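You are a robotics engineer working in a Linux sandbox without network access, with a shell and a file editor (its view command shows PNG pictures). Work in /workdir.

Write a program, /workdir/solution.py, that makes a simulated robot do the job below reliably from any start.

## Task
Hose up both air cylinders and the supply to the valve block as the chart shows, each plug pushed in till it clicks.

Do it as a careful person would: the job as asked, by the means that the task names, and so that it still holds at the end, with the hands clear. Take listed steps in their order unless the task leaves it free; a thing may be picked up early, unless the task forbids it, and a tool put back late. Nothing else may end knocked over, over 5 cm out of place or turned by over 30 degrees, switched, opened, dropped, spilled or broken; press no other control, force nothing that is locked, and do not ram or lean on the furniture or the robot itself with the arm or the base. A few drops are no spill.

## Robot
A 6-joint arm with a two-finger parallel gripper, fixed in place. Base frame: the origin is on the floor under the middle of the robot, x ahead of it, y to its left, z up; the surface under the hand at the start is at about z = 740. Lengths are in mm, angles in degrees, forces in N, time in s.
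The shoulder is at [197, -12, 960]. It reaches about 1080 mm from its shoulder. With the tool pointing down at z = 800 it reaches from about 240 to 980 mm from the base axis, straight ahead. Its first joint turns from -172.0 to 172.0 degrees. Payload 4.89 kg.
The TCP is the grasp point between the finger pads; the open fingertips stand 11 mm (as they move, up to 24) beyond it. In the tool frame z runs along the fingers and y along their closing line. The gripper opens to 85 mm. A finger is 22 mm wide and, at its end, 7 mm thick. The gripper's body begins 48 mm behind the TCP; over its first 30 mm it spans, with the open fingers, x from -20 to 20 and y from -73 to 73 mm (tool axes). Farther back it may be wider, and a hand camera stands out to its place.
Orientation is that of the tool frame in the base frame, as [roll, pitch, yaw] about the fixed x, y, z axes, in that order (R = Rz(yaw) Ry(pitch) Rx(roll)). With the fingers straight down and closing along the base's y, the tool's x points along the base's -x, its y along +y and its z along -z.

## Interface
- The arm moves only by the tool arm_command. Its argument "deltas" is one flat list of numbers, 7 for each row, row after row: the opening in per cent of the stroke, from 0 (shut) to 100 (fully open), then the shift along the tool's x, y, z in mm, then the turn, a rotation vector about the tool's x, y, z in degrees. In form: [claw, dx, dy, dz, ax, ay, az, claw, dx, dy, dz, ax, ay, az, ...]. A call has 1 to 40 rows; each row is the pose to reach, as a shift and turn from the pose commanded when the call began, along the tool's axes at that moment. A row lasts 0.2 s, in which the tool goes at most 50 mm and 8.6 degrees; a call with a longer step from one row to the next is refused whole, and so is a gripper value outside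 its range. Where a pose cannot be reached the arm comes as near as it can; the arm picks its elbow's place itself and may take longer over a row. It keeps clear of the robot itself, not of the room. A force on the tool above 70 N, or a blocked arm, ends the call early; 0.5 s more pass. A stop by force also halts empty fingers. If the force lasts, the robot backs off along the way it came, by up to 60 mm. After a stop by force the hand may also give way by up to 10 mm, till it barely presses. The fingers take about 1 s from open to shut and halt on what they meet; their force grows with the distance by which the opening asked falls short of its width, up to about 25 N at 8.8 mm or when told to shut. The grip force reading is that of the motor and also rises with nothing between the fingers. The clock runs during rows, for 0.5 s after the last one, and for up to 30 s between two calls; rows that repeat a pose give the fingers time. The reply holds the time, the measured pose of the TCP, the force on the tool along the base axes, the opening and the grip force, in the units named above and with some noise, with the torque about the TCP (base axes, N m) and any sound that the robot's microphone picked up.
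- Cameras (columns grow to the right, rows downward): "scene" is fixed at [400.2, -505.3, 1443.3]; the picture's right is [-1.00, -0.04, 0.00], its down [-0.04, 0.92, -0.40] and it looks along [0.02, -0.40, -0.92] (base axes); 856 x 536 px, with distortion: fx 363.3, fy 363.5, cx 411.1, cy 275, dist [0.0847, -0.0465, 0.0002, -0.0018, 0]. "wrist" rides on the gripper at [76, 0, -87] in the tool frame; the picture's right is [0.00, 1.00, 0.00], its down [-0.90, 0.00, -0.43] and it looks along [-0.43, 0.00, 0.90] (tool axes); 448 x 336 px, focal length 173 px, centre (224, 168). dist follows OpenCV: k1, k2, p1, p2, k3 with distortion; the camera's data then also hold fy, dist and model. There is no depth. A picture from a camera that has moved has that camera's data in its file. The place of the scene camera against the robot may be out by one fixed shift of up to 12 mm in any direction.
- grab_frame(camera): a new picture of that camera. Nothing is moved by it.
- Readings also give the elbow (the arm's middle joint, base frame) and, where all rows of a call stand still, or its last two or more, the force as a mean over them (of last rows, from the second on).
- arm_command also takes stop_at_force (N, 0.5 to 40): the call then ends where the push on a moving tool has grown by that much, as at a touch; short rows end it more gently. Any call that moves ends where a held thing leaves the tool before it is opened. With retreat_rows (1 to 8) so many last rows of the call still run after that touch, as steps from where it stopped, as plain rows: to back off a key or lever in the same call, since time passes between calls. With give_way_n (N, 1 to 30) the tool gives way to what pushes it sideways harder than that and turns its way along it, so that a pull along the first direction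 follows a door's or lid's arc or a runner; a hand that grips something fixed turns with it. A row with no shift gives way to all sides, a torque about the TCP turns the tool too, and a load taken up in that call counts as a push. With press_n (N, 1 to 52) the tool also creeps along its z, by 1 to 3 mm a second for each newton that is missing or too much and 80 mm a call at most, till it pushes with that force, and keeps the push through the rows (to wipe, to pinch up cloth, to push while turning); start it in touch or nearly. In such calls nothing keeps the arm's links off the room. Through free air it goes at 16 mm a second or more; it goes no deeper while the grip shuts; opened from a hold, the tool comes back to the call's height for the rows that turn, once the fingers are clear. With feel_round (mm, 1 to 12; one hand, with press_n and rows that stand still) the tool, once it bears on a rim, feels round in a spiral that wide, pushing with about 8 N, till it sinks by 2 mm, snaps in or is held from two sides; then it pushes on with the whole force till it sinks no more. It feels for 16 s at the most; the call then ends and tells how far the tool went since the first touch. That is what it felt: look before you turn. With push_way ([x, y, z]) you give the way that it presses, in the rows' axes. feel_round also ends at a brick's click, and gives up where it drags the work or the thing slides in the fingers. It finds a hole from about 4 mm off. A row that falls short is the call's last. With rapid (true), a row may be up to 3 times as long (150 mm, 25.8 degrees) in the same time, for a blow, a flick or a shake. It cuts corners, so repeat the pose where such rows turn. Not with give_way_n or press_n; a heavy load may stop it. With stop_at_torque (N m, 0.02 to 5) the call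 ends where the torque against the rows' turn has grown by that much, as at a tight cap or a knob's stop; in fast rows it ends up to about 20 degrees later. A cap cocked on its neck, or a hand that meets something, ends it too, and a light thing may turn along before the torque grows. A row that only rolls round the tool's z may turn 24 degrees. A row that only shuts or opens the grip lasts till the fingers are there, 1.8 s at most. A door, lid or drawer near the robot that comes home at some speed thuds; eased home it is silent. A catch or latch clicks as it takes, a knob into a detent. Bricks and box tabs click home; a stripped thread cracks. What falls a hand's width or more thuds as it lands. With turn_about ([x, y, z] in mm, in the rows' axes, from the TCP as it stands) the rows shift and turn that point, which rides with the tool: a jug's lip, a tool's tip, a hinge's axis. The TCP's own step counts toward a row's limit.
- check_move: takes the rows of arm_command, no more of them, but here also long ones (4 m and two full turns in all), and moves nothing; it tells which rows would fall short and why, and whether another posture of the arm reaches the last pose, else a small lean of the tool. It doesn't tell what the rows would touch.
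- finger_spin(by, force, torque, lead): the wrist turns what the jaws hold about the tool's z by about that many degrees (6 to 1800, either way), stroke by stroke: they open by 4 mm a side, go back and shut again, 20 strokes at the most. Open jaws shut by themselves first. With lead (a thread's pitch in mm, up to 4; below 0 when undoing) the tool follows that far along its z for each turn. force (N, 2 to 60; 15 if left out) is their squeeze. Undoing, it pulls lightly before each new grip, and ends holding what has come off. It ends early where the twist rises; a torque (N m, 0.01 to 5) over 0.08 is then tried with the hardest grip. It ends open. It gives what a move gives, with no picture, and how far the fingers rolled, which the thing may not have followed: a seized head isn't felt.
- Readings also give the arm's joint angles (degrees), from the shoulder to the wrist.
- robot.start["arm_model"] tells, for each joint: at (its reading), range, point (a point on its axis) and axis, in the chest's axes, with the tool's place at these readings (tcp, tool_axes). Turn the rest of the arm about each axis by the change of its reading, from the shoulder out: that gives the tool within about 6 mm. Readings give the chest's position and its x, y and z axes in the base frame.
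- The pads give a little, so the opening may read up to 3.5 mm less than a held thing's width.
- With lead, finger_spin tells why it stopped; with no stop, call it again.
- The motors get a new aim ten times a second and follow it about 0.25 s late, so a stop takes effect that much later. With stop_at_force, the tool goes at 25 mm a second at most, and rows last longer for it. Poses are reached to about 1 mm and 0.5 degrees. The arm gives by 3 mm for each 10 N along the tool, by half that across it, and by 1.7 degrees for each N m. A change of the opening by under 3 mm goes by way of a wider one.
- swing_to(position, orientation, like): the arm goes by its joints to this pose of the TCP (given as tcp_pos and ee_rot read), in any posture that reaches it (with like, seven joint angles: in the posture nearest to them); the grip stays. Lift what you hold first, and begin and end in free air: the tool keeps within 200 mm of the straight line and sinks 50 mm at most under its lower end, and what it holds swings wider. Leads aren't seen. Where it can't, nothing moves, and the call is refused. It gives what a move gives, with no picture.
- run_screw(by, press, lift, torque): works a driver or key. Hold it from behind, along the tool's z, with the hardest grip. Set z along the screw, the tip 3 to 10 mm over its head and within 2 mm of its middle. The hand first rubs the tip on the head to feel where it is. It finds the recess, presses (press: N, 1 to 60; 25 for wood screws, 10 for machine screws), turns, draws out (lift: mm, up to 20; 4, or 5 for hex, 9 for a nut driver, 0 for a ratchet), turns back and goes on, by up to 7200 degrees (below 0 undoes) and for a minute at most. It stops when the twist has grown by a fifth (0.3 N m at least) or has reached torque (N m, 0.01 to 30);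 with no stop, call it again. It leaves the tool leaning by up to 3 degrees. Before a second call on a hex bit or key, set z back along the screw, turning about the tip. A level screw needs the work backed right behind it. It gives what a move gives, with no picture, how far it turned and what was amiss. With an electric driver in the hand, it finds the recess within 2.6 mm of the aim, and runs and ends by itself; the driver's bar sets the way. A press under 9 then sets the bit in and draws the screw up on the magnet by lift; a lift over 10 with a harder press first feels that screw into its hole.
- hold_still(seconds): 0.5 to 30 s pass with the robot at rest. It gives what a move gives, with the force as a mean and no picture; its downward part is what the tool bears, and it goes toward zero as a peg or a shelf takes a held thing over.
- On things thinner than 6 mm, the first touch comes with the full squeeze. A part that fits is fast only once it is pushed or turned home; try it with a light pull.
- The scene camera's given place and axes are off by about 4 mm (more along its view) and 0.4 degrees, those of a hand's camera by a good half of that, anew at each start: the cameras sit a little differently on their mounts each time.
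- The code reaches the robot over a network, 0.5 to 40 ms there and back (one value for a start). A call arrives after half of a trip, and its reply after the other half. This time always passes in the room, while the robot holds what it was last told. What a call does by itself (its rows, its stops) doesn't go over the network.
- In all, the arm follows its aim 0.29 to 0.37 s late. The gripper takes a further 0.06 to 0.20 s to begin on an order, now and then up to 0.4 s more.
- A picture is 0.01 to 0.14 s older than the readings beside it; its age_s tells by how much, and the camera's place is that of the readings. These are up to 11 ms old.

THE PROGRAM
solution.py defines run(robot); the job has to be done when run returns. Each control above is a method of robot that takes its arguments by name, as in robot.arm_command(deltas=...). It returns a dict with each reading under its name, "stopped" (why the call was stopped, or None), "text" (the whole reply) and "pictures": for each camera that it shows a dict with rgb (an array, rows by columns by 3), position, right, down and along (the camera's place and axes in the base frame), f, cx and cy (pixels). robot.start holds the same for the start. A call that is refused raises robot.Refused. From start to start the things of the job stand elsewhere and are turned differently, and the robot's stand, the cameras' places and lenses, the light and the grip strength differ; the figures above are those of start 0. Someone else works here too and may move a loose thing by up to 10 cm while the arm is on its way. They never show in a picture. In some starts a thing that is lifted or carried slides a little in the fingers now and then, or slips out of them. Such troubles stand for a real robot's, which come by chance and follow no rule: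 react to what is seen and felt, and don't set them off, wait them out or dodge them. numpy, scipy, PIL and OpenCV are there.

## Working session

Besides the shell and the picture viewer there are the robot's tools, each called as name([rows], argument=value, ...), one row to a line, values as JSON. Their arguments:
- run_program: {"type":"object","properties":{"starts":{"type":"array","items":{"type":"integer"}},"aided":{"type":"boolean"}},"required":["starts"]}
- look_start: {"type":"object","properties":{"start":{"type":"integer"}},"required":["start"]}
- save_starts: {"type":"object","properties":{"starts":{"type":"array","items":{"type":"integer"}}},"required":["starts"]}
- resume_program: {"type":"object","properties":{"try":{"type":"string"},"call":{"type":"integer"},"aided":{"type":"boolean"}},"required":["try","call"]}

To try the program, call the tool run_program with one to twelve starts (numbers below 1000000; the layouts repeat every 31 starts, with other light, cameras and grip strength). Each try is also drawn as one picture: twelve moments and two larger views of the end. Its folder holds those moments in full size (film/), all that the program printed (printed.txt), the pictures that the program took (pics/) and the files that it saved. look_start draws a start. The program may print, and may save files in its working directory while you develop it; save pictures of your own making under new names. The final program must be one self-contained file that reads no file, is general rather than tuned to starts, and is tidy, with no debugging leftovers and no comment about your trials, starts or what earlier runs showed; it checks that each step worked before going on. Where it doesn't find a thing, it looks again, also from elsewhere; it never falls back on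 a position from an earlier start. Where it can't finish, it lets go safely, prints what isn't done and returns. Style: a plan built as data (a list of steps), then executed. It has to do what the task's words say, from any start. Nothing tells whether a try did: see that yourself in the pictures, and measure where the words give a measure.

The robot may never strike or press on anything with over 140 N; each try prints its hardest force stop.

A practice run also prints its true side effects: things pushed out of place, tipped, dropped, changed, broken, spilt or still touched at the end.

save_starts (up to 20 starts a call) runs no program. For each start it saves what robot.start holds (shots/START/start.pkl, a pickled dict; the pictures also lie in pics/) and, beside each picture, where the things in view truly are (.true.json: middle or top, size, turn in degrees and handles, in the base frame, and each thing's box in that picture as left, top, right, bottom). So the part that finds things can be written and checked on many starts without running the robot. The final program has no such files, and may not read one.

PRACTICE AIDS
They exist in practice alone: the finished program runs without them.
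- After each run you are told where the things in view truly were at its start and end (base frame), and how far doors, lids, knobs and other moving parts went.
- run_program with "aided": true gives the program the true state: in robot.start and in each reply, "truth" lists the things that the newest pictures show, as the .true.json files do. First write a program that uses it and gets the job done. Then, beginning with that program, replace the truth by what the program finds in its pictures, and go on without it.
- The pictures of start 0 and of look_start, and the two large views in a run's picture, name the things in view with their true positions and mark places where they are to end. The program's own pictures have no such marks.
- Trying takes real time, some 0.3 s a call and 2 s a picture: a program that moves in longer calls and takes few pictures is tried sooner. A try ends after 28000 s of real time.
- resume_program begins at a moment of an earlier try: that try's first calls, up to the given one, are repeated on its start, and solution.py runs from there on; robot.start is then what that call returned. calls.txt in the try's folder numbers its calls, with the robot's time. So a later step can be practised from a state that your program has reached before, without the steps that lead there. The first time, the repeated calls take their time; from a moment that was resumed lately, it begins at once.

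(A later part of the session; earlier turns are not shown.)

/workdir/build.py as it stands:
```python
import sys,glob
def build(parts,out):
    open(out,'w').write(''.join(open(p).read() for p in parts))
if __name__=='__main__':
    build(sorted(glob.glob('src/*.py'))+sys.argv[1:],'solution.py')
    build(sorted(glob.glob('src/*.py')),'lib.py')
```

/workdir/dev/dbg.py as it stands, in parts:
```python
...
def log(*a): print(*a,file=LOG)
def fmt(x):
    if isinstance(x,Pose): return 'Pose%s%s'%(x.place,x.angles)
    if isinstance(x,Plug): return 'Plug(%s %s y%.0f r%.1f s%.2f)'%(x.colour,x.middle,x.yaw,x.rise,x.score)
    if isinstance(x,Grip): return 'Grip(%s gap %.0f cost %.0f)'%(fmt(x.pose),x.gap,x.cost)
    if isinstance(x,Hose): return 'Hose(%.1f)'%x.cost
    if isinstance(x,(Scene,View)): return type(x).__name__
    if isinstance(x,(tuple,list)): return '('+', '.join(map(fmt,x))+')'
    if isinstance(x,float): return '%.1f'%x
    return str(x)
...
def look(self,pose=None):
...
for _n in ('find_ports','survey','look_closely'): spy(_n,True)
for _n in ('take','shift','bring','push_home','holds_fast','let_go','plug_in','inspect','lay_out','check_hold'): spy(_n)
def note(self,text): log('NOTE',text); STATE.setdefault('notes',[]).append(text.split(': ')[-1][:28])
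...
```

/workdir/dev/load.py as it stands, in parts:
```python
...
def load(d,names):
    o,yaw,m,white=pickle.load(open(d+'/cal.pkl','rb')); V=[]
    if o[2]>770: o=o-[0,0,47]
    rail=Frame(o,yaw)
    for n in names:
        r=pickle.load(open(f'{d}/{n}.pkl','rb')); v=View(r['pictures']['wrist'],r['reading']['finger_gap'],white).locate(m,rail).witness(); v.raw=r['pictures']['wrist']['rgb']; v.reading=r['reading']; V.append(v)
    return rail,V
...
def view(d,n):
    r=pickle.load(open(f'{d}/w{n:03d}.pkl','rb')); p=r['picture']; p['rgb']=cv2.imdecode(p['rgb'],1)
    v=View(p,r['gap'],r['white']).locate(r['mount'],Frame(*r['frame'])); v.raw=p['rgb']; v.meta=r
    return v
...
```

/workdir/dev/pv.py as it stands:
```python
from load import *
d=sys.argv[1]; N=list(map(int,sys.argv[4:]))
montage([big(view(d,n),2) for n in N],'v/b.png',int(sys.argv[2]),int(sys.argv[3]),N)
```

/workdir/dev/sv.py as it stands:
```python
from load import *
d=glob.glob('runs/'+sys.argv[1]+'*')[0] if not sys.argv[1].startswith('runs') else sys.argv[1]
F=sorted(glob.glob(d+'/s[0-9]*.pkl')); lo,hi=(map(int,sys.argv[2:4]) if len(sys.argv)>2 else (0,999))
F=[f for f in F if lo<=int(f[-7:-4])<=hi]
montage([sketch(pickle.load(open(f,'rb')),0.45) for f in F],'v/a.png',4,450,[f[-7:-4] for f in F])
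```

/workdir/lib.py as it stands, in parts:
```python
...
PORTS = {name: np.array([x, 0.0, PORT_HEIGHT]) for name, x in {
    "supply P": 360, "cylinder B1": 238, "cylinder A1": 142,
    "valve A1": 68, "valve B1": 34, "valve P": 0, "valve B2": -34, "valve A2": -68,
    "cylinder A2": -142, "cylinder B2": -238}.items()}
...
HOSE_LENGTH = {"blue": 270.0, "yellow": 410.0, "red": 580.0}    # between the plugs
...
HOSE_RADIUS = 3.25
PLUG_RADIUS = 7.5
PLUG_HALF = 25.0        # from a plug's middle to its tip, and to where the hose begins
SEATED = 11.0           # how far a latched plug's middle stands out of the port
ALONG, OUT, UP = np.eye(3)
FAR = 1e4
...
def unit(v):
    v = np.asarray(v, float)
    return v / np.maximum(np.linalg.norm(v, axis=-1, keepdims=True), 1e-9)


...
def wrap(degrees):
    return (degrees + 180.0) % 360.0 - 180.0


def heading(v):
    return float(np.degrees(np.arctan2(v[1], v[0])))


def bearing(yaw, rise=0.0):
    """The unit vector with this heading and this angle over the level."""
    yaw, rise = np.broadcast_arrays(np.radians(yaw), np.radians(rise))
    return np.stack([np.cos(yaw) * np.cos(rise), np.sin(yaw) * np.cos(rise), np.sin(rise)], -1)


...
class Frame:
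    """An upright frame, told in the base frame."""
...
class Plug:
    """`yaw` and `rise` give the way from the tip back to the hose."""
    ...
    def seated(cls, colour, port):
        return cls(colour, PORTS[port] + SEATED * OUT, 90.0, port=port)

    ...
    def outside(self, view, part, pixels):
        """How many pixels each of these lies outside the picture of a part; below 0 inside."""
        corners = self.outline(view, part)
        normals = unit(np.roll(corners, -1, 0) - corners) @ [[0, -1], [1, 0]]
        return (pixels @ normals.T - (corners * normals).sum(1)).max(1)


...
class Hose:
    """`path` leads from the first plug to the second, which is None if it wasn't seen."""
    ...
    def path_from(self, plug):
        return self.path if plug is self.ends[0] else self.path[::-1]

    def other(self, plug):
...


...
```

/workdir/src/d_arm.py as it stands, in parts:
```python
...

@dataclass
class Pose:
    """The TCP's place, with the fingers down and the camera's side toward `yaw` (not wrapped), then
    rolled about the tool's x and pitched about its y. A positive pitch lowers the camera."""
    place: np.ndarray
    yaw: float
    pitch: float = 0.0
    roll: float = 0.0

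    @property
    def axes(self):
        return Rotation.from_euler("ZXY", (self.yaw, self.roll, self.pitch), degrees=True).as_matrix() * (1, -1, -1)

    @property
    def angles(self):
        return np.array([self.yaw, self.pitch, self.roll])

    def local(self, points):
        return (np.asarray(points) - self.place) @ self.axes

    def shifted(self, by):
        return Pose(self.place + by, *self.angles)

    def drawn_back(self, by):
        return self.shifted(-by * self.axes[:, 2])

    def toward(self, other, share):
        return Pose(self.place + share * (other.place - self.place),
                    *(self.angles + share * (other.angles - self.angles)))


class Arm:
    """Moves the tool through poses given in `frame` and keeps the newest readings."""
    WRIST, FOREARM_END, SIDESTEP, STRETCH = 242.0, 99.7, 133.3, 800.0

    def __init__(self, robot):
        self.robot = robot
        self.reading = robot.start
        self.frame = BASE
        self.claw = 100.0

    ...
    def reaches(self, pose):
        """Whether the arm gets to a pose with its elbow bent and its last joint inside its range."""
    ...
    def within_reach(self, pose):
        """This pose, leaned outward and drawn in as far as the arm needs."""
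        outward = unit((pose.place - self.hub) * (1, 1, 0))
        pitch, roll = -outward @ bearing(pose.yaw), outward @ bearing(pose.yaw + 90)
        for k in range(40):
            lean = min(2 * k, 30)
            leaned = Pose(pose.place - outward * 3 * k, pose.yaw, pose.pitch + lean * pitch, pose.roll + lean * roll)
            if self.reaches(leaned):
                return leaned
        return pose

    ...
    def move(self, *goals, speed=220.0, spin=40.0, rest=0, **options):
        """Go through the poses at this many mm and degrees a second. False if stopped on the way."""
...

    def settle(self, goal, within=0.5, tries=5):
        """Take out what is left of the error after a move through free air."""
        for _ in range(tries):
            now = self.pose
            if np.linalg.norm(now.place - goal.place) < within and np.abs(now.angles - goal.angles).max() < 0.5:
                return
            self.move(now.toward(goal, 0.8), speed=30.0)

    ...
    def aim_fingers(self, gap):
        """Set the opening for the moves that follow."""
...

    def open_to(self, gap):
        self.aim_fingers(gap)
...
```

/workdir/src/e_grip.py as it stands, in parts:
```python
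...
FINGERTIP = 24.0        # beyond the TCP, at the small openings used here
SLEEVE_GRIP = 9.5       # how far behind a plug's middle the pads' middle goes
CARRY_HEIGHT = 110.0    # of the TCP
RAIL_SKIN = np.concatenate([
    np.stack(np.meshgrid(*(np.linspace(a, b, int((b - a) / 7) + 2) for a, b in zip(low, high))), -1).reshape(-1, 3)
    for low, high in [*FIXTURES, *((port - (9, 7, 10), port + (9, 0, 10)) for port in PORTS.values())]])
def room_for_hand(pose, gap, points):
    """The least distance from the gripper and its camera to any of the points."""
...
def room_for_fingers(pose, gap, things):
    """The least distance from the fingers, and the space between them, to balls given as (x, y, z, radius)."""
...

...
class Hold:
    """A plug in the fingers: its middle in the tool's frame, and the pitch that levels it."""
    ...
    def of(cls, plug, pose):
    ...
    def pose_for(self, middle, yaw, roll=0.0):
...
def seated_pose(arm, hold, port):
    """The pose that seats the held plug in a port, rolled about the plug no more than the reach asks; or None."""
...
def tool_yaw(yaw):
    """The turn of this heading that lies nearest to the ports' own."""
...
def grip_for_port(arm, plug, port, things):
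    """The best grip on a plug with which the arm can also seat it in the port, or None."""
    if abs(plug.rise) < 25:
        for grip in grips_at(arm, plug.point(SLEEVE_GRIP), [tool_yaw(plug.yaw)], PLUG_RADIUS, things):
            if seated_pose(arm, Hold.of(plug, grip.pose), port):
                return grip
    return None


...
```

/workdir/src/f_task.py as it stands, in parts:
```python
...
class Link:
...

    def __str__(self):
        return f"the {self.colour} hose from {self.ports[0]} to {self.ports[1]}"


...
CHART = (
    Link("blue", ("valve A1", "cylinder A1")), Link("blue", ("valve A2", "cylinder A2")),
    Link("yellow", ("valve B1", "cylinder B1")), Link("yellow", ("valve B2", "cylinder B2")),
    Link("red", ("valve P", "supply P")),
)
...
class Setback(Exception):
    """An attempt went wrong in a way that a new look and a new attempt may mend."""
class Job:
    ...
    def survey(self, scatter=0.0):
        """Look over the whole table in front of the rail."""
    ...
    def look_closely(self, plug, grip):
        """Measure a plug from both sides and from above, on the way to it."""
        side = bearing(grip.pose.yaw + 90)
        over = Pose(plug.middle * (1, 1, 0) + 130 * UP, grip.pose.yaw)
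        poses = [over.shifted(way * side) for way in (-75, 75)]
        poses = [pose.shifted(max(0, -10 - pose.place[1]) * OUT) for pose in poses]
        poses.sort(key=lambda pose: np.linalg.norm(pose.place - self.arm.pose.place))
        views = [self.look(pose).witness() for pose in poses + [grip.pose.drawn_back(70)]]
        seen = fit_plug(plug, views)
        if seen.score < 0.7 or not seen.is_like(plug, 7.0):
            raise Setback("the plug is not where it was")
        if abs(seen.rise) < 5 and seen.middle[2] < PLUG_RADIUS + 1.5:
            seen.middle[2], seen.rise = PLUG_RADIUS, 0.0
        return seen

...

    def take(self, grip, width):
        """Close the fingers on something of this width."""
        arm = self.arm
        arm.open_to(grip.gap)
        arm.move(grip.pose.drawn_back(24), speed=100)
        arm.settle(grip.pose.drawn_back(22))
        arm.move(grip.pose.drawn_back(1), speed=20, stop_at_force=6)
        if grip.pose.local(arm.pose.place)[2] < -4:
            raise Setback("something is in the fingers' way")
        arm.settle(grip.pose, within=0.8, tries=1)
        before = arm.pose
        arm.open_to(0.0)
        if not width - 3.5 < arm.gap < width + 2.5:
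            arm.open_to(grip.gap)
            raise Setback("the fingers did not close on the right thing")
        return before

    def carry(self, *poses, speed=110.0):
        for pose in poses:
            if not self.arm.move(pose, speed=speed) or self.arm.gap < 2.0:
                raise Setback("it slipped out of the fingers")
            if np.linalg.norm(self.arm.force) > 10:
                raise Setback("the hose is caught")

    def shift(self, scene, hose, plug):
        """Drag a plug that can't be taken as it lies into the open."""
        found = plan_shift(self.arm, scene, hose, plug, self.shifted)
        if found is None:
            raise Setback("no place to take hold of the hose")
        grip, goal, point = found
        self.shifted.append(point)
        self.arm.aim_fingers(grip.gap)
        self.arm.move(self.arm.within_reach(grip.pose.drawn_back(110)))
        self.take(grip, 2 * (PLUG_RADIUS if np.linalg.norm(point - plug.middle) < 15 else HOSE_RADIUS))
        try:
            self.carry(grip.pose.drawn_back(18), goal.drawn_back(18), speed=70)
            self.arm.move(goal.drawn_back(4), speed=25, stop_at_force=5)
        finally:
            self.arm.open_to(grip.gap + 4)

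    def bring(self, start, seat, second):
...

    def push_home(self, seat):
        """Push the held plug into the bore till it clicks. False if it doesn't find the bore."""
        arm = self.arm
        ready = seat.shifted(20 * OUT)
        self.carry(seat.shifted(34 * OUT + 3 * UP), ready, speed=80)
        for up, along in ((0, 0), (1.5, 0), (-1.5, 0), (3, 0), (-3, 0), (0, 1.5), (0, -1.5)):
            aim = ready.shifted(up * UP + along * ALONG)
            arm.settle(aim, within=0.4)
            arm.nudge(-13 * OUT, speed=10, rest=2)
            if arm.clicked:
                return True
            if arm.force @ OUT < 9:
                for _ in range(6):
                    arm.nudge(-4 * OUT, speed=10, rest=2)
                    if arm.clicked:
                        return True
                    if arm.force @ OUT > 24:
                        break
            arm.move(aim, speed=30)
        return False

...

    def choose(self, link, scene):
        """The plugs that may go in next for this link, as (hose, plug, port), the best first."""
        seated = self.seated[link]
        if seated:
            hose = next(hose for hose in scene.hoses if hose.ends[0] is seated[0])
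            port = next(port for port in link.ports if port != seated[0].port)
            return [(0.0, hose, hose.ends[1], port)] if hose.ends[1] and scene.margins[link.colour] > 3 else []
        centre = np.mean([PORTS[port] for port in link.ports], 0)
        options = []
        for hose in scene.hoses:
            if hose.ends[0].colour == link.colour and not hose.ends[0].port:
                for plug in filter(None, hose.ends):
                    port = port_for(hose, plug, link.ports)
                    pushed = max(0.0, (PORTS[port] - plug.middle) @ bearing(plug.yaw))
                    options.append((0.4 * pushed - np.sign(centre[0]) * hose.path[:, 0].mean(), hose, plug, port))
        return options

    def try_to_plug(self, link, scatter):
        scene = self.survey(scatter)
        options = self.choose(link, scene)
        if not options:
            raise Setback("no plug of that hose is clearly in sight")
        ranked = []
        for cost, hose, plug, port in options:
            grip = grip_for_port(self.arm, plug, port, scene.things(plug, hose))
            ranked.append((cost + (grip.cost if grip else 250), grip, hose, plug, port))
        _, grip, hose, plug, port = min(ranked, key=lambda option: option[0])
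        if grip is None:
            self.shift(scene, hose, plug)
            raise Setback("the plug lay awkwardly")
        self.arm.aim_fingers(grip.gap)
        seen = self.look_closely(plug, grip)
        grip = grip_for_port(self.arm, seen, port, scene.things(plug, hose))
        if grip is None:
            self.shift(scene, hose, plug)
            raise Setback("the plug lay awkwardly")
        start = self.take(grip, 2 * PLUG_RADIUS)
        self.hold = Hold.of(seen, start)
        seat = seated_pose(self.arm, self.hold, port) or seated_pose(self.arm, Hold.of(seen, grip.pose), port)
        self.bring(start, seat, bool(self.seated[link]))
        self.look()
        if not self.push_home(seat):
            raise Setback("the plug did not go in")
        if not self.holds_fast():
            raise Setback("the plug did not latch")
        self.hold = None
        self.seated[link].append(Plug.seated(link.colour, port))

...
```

View /workdir/v/b.png

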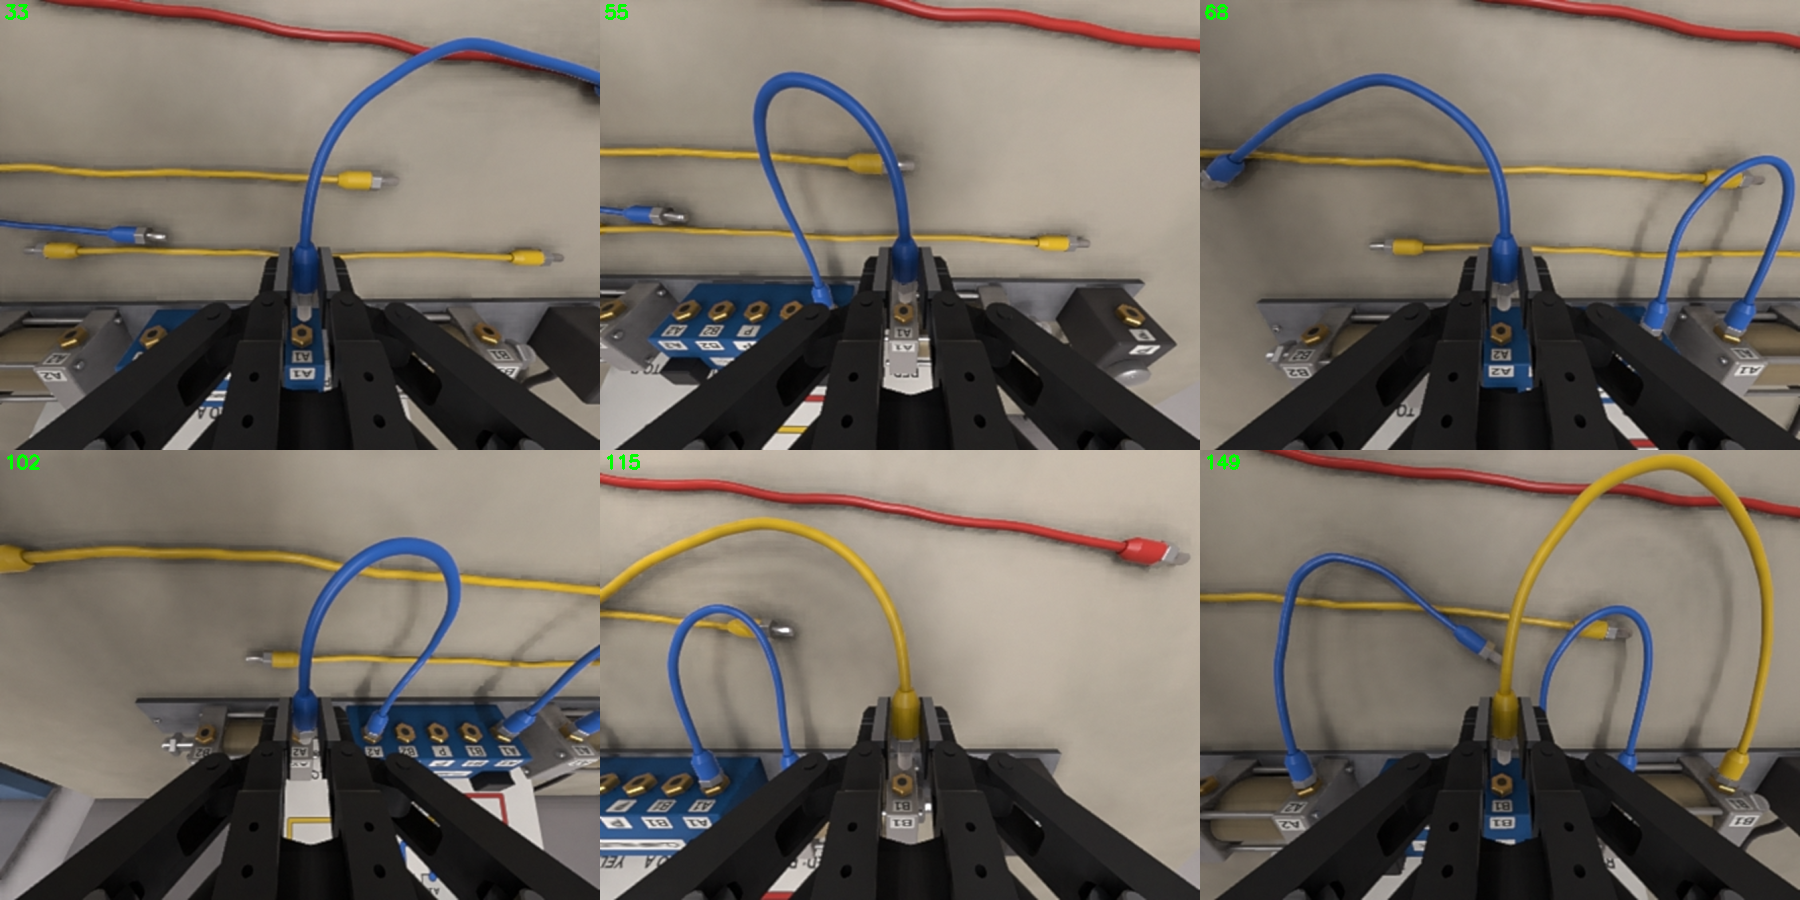

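```bash
cd /workdir
python3 - <<'E'
s=open('src/d_arm.py').read()
s=s.replace("for k in range(40):\n            lean","for k in range(120):\n            lean")
s=s.replace("def settle(self, goal, within=0.5, tries=5):","def settle(self, goal, within=0.8, tries=4):").replace(".max() < 0.5:",".max() < 0.7:")
open('src/d_arm.py','w').write(s)

s=open('src/e_grip.py').read()
s=s.replace("SLEEVE_GRIP = 9.5 ","SLEEVE_GRIP = 12.0")
a=s.index('@dataclass\nclass Grip'); b=s.index('@dataclass\nclass Hold')
s=s[:a]+'''@dataclass
class Grip:
    """With a `shove`, the fingers first come down that far to the side of `pose`, stay above the
    neighbouring hose there and push the plug away from it."""
    pose: Pose
    gap: float
    cost: float
    shove: np.ndarray

    @property
    def entry(self):
        return self.pose.shifted(-self.shove).drawn_back(7.5 * self.shove.any())


def grips_at(arm, point, yaws, radius, things, pitches, rolls):
    """The ways to pinch a lying cylinder at this point of its axis, the best first."""
    things = things[np.linalg.norm(things[:, :2] - point[:2], axis=1) < 110]
    rigid = np.concatenate([RAIL_SKIN[np.linalg.norm(RAIL_SKIN - point, axis=1) < 190],
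                            things[(things[:, 3] > HOSE_RADIUS) & (things[:, 2] > 40), :3] + PLUG_RADIUS * UP])
    grips = []
    for yaw, pitch, roll in itertools.product(yaws, pitches, rolls):
        axes = Pose(point, yaw, pitch, roll).axes
        sag = 11 * abs(axes[2, 0]) + (radius + 7.5) * abs(axes[2, 1])
        depths = {min(8.0, (point[2] - floor - sag) / -axes[2, 2]) for floor in (0.7, 2 * HOSE_RADIUS + 1)}
        shoves = (0, -7, 7, -13, 13) if radius == PLUG_RADIUS and not roll else (0,)
        for depth in depths:
            pose = Pose(point - (FINGERTIP - depth) * axes[:, 2], yaw, pitch, roll)
            if (depth + 6 * abs(axes[2, 0]) < 0.16 * radius + 0.7
                    or not arm.reaches(pose) or not arm.reaches(pose.drawn_back(70))):
                continue
            for play, shove in itertools.product((6.0, 4.0, 2.5), shoves):
                grip = Grip(pose.shifted(shove * axes[:, 1]), 2 * (radius + play), 0.0, shove * axes[:, 1])
                fingers = min(room_for_fingers(grip.pose, grip.gap, things), room_for_fingers(grip.entry, grip.gap, things) + 3)
                if fingers > 0:
                    hand = min(room_for_hand(at, grip.gap, rigid) for at in (grip.pose, grip.entry))
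                    grip.cost = (abs(pitch) + 4 * abs(roll) + 3 * (6 - play) + 2 * abs(shove) + 8 * max(0, 4 - depth)
                                 + 3 * max(0, 7 - hand) + 8 * max(0, 4 - fingers))
                    grips += [grip] * (hand > 2.0)
    return sorted(grips, key=lambda grip: grip.cost)


'''+s[b:]
s=s.replace('''        for grip in grips_at(arm, plug.point(SLEEVE_GRIP), [tool_yaw(plug.yaw)], PLUG_RADIUS, things):
            if seated_pose(arm, Hold.of(plug, grip.pose), port):
                return grip''','''        for grip in grips_at(arm, plug.point(SLEEVE_GRIP), [tool_yaw(plug.yaw)], PLUG_RADIUS, things,
                             (0, 10, 20, 28), (0, -6, 6, -12, 12)):
            if seated_pose(arm, Hold.of(plug, grip.pose.shifted(-grip.shove)), port):
                return grip''')
a=s.index('@dataclass\nclass Scene')
s=s[:a]+'''def balls(paths=(), plugs=()):
    """Hoses and plugs as rows of (x, y, z, radius)."""
    return np.concatenate([np.zeros((0, 4))] + [np.c_[path, np.full(len(path), HOSE_RADIUS)] for path in paths] + [
        np.c_[plug.point([-21.0, -14, -3, 4, 11, 18]), (4, 4, 8, 7.5, 7.5, 7)] for plug in plugs])


@dataclass
class Scene:
    """What a look over the table showed. `margins` tells for each colour how sure the plugs' pairing is."""
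    hoses: list
    plugs: list
    margins: dict

    @property
    def bows(self):
        return [hose for hose in self.hoses if all(end and end.port for end in hose.ends)]

    def apart_from(self, hose):
        return balls([other.path for other in self.hoses if other is not hose],
                     [plug for plug in self.plugs if plug not in hose.ends])

    def around(self, hose, plug, way_back=0.0):
        """Everything but a plug and the stretch of its hose that lies this far behind it."""
        path = hose.path_from(plug)
        path = path[np.abs(PLUG_HALF + Hose.STEP * np.arange(len(path)) - way_back) > 45]
        return np.concatenate([self.apart_from(hose), balls([path], filter(None, [hose.other(plug)]))])

    def inside_bows(self, points):
        """How deep each point lies inside the bows of the finished hoses, seen from above; below 0 outside."""
        outlines = [np.float32(np.r_[bow.path[:1] * (1, -1, 1), bow.path, bow.path[-1:] * (1, -1, 1)][:, :2]) for bow in self.bows]
        return np.array([max((cv2.pointPolygonTest(outline, (float(x), float(y)), True) for outline in outlines), default=-FAR)
                         for x, y, _ in points])

    def is_threaded(self, hose, plug):
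        """Whether the plug lies inside a bow that its hose passes under, so that lifting it would hook the bow."""
        for bow in self.bows:
            if Scene([bow], [], {}).inside_bows(plug.point([SLEEVE_GRIP]))[0] > 0:
                gaps, nearest = cKDTree(bow.path[:, :2]).query(hose.path[:, :2])
                if (bow.path[nearest, 2] > hose.path[:, 2] - 3)[gaps < 5].any():
                    return True
        return False

    def spot_costs(self, arm, hose, middles, yaws):
        """How ill each of these places would suit for taking up a plug of this hose."""
        others = np.concatenate([self.apart_from(hose)[:, :2], [[FAR, FAR]]])
        body = middles[:, None] + bearing(yaws)[:, None] * np.array([-15.0, 5, 25])[:, None]
        room = cKDTree(others).query(body[..., :2])[0].min(1)
        return (3 * np.maximum(0, 36 - room) + 5 * np.maximum(0, self.inside_bows(middles) + 35)
                + 4 * np.maximum(0, np.abs(middles[:, 1] - 170) - 85)
                + 3 * np.maximum(0, np.linalg.norm((middles - arm.hub)[:, :2], axis=1) - 860)
                + 3 * np.maximum(0, np.abs(middles[:, 0] - 30) - 430)
                + 3 * np.maximum(0, np.abs(wrap(yaws - 90)) - 120))


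def resting_curves(colour, port, other_port):
    """The curves in which a hose stays lying when it leaves a port toward the other's side, each up to
    the middle of its free plug. Tighter ones would spring open."""
    way = np.arange(0, HOSE_LENGTH[colour] + PLUG_HALF + 1, Hose.STEP)
    side = np.sign((PORTS[other_port] - PORTS[port]) @ ALONG)
    start = Plug.seated(colour, port).point(PLUG_HALF) * (1, 1, 0) + PLUG_RADIUS * UP
    curves = []
    for radius, bend in itertools.product((150, 170, 190, 215), (50, 60, 70, 80, 90, 100)):
        steps = Hose.STEP * bearing(90 - side * np.minimum(np.degrees(way / radius), bend))
        curves.append(start + np.cumsum(steps, 0) - steps)
    return np.array([curve for curve in curves if curve[:, 1].max() < 280])


def tail_costs(arm, scene, hose, curves):
    backs = curves[:, -2] - curves[:, -1]
    return scene.spot_costs(arm, hose, curves[:, -1], np.degrees(np.arctan2(backs[:, 1], backs[:, 0])))


def plan_landing(arm, scene, hose, port, other_port):
    """The best curve to lay a hose down in while its first plug goes to the port, and that curve's cost."""
    curves = resting_curves(hose.ends[0].colour, port, other_port)
    costs = tail_costs(arm, scene, hose, curves) + [0.5 * (scene.inside_bows(curve[::2]) > -5).sum() for curve in curves]
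    return curves[costs.argmin()], costs.min()


def plan_shift(arm, scene, hose, plug, port, tried):
    """How to get an awkward plug into the open: a grip on it or on its hose, the width held, and the
    pose to take that to. Places that were tried before count for less."""
    line = np.concatenate([plug.point([0.0, 5, 10, 15, 20]), hose.path_from(plug)])
    anchor = hose.other(plug)
    best_cost, best = FAR, None
    for index in (2, *range(8, len(line) - 14, 3)):
        way_back = index * Hose.STEP
        if best_cost < 0.4 * way_back:
            break
        on_plug = index == 2
        point = plug.point(SLEEVE_GRIP) if on_plug else line[index]
        yaw = heading(line[index + 2] - line[index - 2])
        if scene.is_threaded(hose, plug) and scene.inside_bows([point])[0] > -10:
            continue
        grips = grips_at(arm, point, (tool_yaw(yaw), tool_yaw(yaw + 180)), PLUG_RADIUS if on_plug else HOSE_RADIUS,
                         scene.around(hose, plug, way_back), *(((0, 10, -10, 20), (0, -10, 10, -15, 15, -20, 20))
                                                               if on_plug else ((0, 8, -8), (0, -5, 5, -10, 10))))
        if not grips:
            continue
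        if anchor and anchor.port:
            curves = resting_curves(plug.colour, anchor.port, port)
            at = max(2, curves.shape[1] - 1 - index)
            places, backs = curves[:, at], curves[:, at - 2] - curves[:, at]
            turns = wrap(np.degrees(np.arctan2(backs[:, 1], backs[:, 0])) - yaw)
            costs = tail_costs(arm, scene, hose, curves)
        else:
            ways, lengths, turns = (v.ravel() for v in np.meshgrid(
                np.arange(0, 360, 20.0), (35, 60, 90, 130, 180), (0, -20, 20, -45, 45)))
            shifts = bearing(ways) * lengths[:, None]
            places, offset = point + shifts, plug.middle - point
            middles = places + np.hypot(*offset[:2]) * bearing(heading(offset) + turns)
            costs = (scene.spot_costs(arm, hose, middles, plug.yaw + turns) + 0.15 * lengths + 0.3 * np.abs(turns)
                     + (0.0 if on_plug else 0.6) * np.maximum(0, -shifts @ bearing(yaw)))
        costs += grips[0].cost + 0.4 * way_back + 4 * np.maximum(0, 30 - np.linalg.norm((places - point)[:, :2], axis=1))
        for before in tried:
            costs += 50 * (np.linalg.norm(places - before, axis=1) < 25) + 40 * (np.linalg.norm(point - before) < 12)
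        pose = grips[0].pose
        for k in np.argsort(costs)[:40]:
            goal = Pose(np.r_[places[k, :2], min(pose.place[2], 34.0)], pose.yaw + turns[k], pose.pitch, pose.roll)
            if (costs[k] < best_cost and arm.reaches(goal) and room_for_hand(goal, 30.0, RAIL_SKIN) > 5
                    and scene.inside_bows([places[k]])[0] < -15):
                best_cost, best = costs[k], (grips[0], 2 * (PLUG_RADIUS if on_plug else HOSE_RADIUS), goal, point)
    return best
'''
open('src/e_grip.py','w').write(s)

s=open('src/f_task.py').read()
s=s.replace("poses + [grip.pose.drawn_back(70)]]","poses + [grip.entry.drawn_back(65)]]")
a=s.index('    def take('); b=s.index('    def push_home(')
s=s[:a]+'''    def take(self, grip, width):
        """Close the fingers on something of this width. Returns the pose in which they closed."""
        arm = self.arm
        arm.aim_fingers(grip.gap)
        arm.move(grip.entry.drawn_back(18), speed=100)
        arm.settle(grip.entry.drawn_back(17), within=1.0, tries=2)
        poses = [grip.entry, grip.entry.shifted(1.3 * grip.shove), grip.pose] if grip.shove.any() else [grip.pose]
        arm.move(*poses, speed=20, stop_at_force=6)
        if np.linalg.norm(grip.pose.place - arm.pose.place) > 3.5:
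            raise Setback("something is in the fingers' way")
        arm.settle(grip.pose, tries=1)
        before = arm.pose
        arm.open_to(0.0)
        if not width - 3.5 < arm.gap < width + 3.0:
            arm.open_to(grip.gap)
            raise Setback("the fingers did not close on the right thing")
        return before

    def carry(self, *poses, speed=110.0, wary=False):
        """Move with something in the fingers; `wary` goes slowly and stops as soon as the hose catches."""
        went = self.arm.move(*poses, speed=25.0, stop_at_force=7) if wary else self.arm.move(*poses, speed=speed)
        if self.arm.gap < 2.0 or "left the" in (self.arm.reading["stopped"] or ""):
            raise Setback("it slipped out of the fingers")
        if not went or np.linalg.norm(self.arm.force) > 10:
            raise Setback("the hose is caught")

    def shift(self, scene, hose, plug, port):
        """Take a plug that can't be used as it lies into the open."""
        found = plan_shift(self.arm, scene, hose, plug, port, self.shifted)
        if found is None:
            raise Setback("no place to take hold of the hose")
        grip, width, goal, point = found
        self.shifted += [point, goal.place * (1, 1, 0)]
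        self.arm.aim_fingers(grip.gap)
        self.arm.move(self.arm.within_reach(grip.entry.drawn_back(110)))
        self.take(grip, width)
        try:
            self.carry(grip.pose.drawn_back(14), goal.drawn_back(14), wary=True)
            self.arm.move(goal.drawn_back(2), speed=25, stop_at_force=4)
        finally:
            self.arm.open_to(grip.gap + 4)

    def draw_out_and_lay(self, scene, hose, curve, ahead):
        """Lift a hose by its plug till it hangs free of all others, then lay it down on top of them."""
        arm, start = self.arm, self.arm.pose
        length = HOSE_LENGTH[self.hold.colour]
        height = min(length + 90, 620)
        lifted = start.drawn_back(50)
        top = Pose(np.array([np.clip(start.place[0], -250, 250), np.clip(start.place[1], 120, 200), height]),
                   start.yaw, start.pitch)
        pinned = scene.inside_bows(hose.path).max() > -10 or hose.path[:, 1].min() < 5
        self.carry(lifted, *(arm.within_reach(lifted.toward(top, share)) for share in (0.33, 0.67, 1.0)), wary=pinned)
        yaw = 90 - 45 * np.sign((curve[-1] - curve[0]) @ ALONG)
        over = curve[-1] * (1, 1, 0) - 60 * bearing(yaw)
        hanging = arm.within_reach(Pose(over + height * UP, yaw, start.pitch))
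        self.carry(arm.within_reach(arm.pose.toward(hanging, 0.5)), hanging)
        touching = arm.within_reach(Pose(over + (length + 5) * UP, yaw, start.pitch))
        self.carry(touching, *(arm.within_reach(touching.toward(ahead, share)) for share in (0.33, 0.67, 1.0)), speed=90)

    def bring_round(self, anchor, ahead):
        """Carry the free plug of a half-fitted hose round, so that the hose bows outward."""
        arm, start = self.arm, self.arm.pose
        inward = unit((anchor.point(100.0) - start.place) * (1, 1, 0))
        lifted = start.shifted(25 * inward + (CARRY_HEIGHT - start.place[2]) * UP)
        midway = lifted.toward(ahead, 0.5)
        midway.place[1] = max(midway.place[1], 140.0)
        self.carry(start.drawn_back(20), *map(arm.within_reach, (lifted, midway, ahead)), wary=True)

'''+s[b:]
s=s.replace("arm.settle(aim, within=0.4)","arm.settle(aim, within=0.7)")
a=s.index('    def choose('); b=s.index("        self.look()\n")
s=s[:a]+'''    def choose(self, link, scene):
        """The plug to go in next for this link: its hose, itself, its port, a grip on it (None if it
        lies awkwardly) and, for a first end, the curve to lay its hose in."""
        options = []
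        for anchor in self.seated[link]:
            hose = next(hose for hose in scene.hoses if hose.ends[0] is anchor)
            if hose.ends[1] and scene.margins[link.colour] > 3:
                options.append((0.0, hose, hose.ends[1], link.other(anchor.port), None))
        for hose in [] if self.seated[link] else scene.hoses:
            if hose.ends[0].colour == link.colour and not hose.ends[0].port:
                for port in link.ports:
                    curve, cost = plan_landing(self.arm, scene, hose, port, link.other(port))
                    under_bows = (scene.inside_bows(hose.path) > 0).sum()
                    options += [(cost + 0.3 * under_bows + 60 * scene.is_threaded(hose, plug), hose, plug, port, curve)
                                for plug in filter(None, hose.ends)]
        if not options:
            raise Setback("no plug of that hose is clearly in sight")
        ranked = []
        for cost, hose, plug, port, curve in options:
            grip = grip_for_port(self.arm, plug, port, scene.around(hose, plug))
            if curve is None and scene.is_threaded(hose, plug):
                grip = None
            ranked.append((cost + (grip.cost if grip else 400), hose, plug, port, grip, curve))
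        return min(ranked, key=lambda option: option[0])[1:]

    def try_to_plug(self, link, scatter):
        scene = self.survey(scatter)
        hose, plug, port, grip, curve = self.choose(link, scene)
        if grip:
            self.arm.aim_fingers(grip.gap)
            seen = self.look_closely(plug, grip)
            grip = grip_for_port(self.arm, seen, port, scene.around(hose, plug))
        if not grip:
            self.shift(scene, hose, plug, port)
            raise Setback("the plug lay awkwardly")
        self.hold = Hold.of(seen, self.take(grip, 2 * PLUG_RADIUS).shifted(-grip.shove))
        seat = self.hold.pose_for(PORTS[port] + SEATED * OUT, 90.0,
                                  seated_pose(self.arm, Hold.of(seen, grip.pose.shifted(-grip.shove)), port).roll)
        ahead = seat.shifted(85 * OUT + (CARRY_HEIGHT - seat.place[2]) * UP)
        if curve is None:
            self.bring_round(self.seated[link][0], ahead)
        else:
            self.draw_out_and_lay(scene, hose, curve, ahead)
'''+s[b:]
s=s.replace('''    def __str__(self):''','''    def other(self, port):
        return self.ports[port == self.ports[0]]

    def __str__(self):''')
open('src/f_task.py','w').write(s)
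s=open('dev/dbg.py').read()
s=s.replace("'take','shift','bring',","'choose','take','shift','bring_round','draw_out_and_lay',")
s=s.replace("gap %.0f cost %.0f)'%(fmt(x.pose),x.gap,x.cost)","gap %.0f cost %.0f shove %.0f)'%(fmt(x.pose),x.gap,x.cost,np.linalg.norm(x.shove))")
s=s.replace("    if isinstance(x,float)","    if isinstance(x,np.ndarray) and x.ndim==2: return 'curve to %s'%x[-1,:2]\n    if isinstance(x,float)")
open('dev/dbg.py','w').write(s)
E
python3 build.py dev/dbg.py
cat >> dev/load.py <<'E'
class FakeRobot:
    def __init__(s,k=0): s.start=pickle.load(open(f'shots/{k}/start.pkl','rb'))
def replay(d,n):
    S=pickle.load(open(f'{d}/s{n:03d}.pkl','rb')); V=[view(d,k) for k in range(S['pics'][0],S['pics'][1]+1)]
    job=Job(FakeRobot()); job.arm.frame=Frame(*V[0].meta['frame']); job.mount=V[0].meta['mount']; job.white=V[0].meta['white']
    for l in CHART: job.seated[l]=[Plug.seated(l.colour,p) for p in S['seated'][(l.colour,l.ports)]]
    it=iter(V); job.look=lambda pose=None: next(it); job.rise=lambda: None
    return job,job.survey(),V
def fmt(x):
    if isinstance(x,Pose): return 'Pose%s%s'%(x.place,x.angles)
    if isinstance(x,Plug): return 'Plug(%s %s y%.0f r%.1f s%.2f)'%(x.colour,x.middle,x.yaw,x.rise,x.score)
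    if isinstance(x,Grip): return 'Grip(%s gap %.0f cost %.0f shove %.0f)'%(fmt(x.pose),x.gap,x.cost,np.linalg.norm(x.shove))
    if isinstance(x,Hose): return 'Hose(%.1f)'%x.cost
    if isinstance(x,(tuple,list)): return '('+', '.join(map(fmt,x))+')'
    if isinstance(x,np.ndarray) and x.ndim==2: return 'curve to %s'%x[-1,:2]
    if isinstance(x,float): return '%.1f'%x
    return str(x)
E
cat > dev/t6.py <<'E'
from load import *
for n,l in ((9,0),(34,0),(69,1),(103,2),(116,2),(234,4)):
    job,sc,V=replay('runs/009_start10',n); t=time.time()
    r=job.choose(CHART[l],sc); print(n,'%.1f'%(time.time()-t),fmt(r)); t=time.time()
    print('    shift',fmt(plan_shift(job.arm,sc,r[0],r[1],r[2],[])),'%.1f'%(time.time()-t))
E
python3 dev/t6.py
```

```text
Traceback (most recent call last):
  File "/workdir/dev/t6.py", line 4, in <module>
    r=job.choose(CHART[l],sc); print(n,'%.1f'%(time.time()-t),fmt(r)); t=time.time()
  File "/workdir/lib.py", line 1142, in choose
    grip = grip_for_port(self.arm, plug, port, scene.around(hose, plug))
  File "/workdir/lib.py", line 764, in grip_for_port
    for grip in grips_at(arm, plug.point(SLEEVE_GRIP), [tool_yaw(plug.yaw)], PLUG_RADIUS, things,
                ~~~~~~~~^^^^^^^^^^^^^^^^^^^^^^^^^^^^^^^^^^^^^^^^^^^^^^^^^^^^^^^^^^^^^^^^^^^^^^^^^
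  File "/workdir/lib.py", line 722, in grips_at
    grips += [grip] * (hand > 2.0)
             ~~~~~~~^~~~~~~~~~~~~~
TypeError: can't multiply sequence by non-int of type 'numpy.bool'
```

```bash
cd /workdir; python3 - <<'E'
s=open('src/e_grip.py').read()
s=s.replace("                    grips += [grip] * (hand > 2.0)\n","                    if hand > 2.0:\n                        grips.append(grip)\n")
open('src/e_grip.py','w').write(s)
E
python3 build.py dev/dbg.py; wc -l src/*.py; python3 dev/t6.py
```

```text
  176 src/a_geom.py
   95 src/b_rail.py
  242 src/c_hoses.py
  142 src/d_arm.py
  239 src/e_grip.py
  319 src/f_task.py
 1213 total
9 0.3 (Hose(1.1), Plug(blue [-398.6  107.8    7.1] y-4 r2.8 s0.98), cylinder A1, Grip(Pose[-386.7  106.9   24.7][-4.3  0.   0. ] gap 27 cost 0 shove 0), curve to [-63.7 200.6])
    shift (Grip(Pose[-386.7  106.9   24.7][-4.3  0.   0. ] gap 27 cost 0 shove 0), 15.0, Pose[-351.7  106.9   24.7][-4.3  0.   0. ], [-386.7  106.9    7.7]) 0.1
34 0.0 (Hose(2.2), Plug(blue [283.9 190.2   8. ] y188 r1.7 s0.96), cylinder A1, Grip(Pose[267.1 174.8  27. ][187.7  20.    0. ] gap 20 cost 87 shove 13), None)
    shift (Grip(Pose[228.8 180.9  27.2][195.5   0.    0. ] gap 18 cost 4 shove 0), 6.5, Pose[186.4 230.6  27.2][208.   0.   0.], [228.8 180.9  11.2]) 0.2
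69 0.0 (Hose(2.2), Plug(blue [-294.7  137.9    8.1] y8 r5.2 s0.95), cylinder A2, Grip(Pose[-281.2  126.6   25.2][7.6 0.  0. ] gap 20 cost 62 shove 13), None)
    shift (Grip(Pose[-239.5  145.9   31.5][7. 0. 0.] gap 18 cost 30 shove 0), 6.5, Pose[-219.6  191.1   31.5][-10.   0.   0.], [-239.5  145.9   11.3]) 0.3
103 0.2 (Hose(3.3), Plug(yellow [-334.5  153.9    7.4] y3 r2.0 s0.97), valve B1, Grip(Pose[-322.5  154.4   24.7][2.7 0.  0. ] gap 27 cost 0 shove 0), curve to [366.6 239.8])
    shift (Grip(Pose[-322.5  154.4   24.7][2.7 0.  0. ] gap 27 cost 0 shove 0), 15.0, Pose[-287.5  154.4   24.7][2.7 0.  0. ], [-322.5  154.4    7.8]) 0.1
116 0.0 (Hose(4.6), Plug(yellow [-110.7   89.6    8.3] y32 r-0.3 s0.98), valve B1, None, None)
    shift (Grip(Pose[ 64.2 158.3  24.7][1. 0. 0.] gap 14 cost 6 shove 0), 6.5, Pose[ 81.1 188.5  24.7][-0.1  0.   0. ], [ 64.2 158.3   7.3]) 0.2
234 0.0 (Hose(2.9), Plug(red [-146.3  256.6    7.7] y-1 r-0.7 s0.98), valve P, Grip(Pose[-134.4  256.5   24.7][-0.6  0.   0. ] gap 27 cost 0 shove 0), None)
    shift (Grip(Pose[-134.4  256.5   24.7][-0.6  0.   0. ] gap 27 cost 0 shove 0), 15.0, Pose[-135.5  208.5   24.7][-0.  0.  0.], [-134.4  256.5    7.5]) 0.0
```

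```bash
cd /workdir; python3 - <<'E'
s=open('src/e_grip.py').read()
old=s[s.index("            costs = tail_costs(arm, scene, hose, curves)\n        else:"):s.index("        costs += grips[0].cost + 0.4")]
new='''            costs = 0.5 * tail_costs(arm, scene, hose, curves)
        else:
            ways, lengths, turns = (v.ravel() for v in np.meshgrid(
                np.arange(0, 360, 20.0), (35, 60, 90, 130, 180), (0, -20, 20, -45, 45)))
            shifts = bearing(ways) * lengths[:, None]
            places = point + shifts
            costs = 0.15 * lengths + 0.3 * np.abs(turns) + (0.0 if on_plug else 0.6) * np.maximum(0, -shifts @ bearing(yaw))
        offset = plug.middle - point
        middles = places + np.hypot(*offset[:2]) * bearing(heading(offset) + turns)
        costs += scene.spot_costs(arm, hose, middles, plug.yaw + turns)
'''
s=s.replace(old,new)
open('src/e_grip.py','w').write(s)
E
python3 build.py dev/dbg.py; python3 dev/t6.py | grep -A1 '^116'
```

```text
116 0.1 (Hose(4.6), Plug(yellow [-110.7   89.6    8.3] y32 r-0.3 s0.98), valve B1, None, None)
    shift (Grip(Pose[ 49.3 157.3  24.7][189.   0.   0.] gap 12 cost 29 shove 0), 6.5, Pose[ 77.5 208.2  24.7][175.1   0.    0. ], [ 49.3 157.3   7.3]) 0.4
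```

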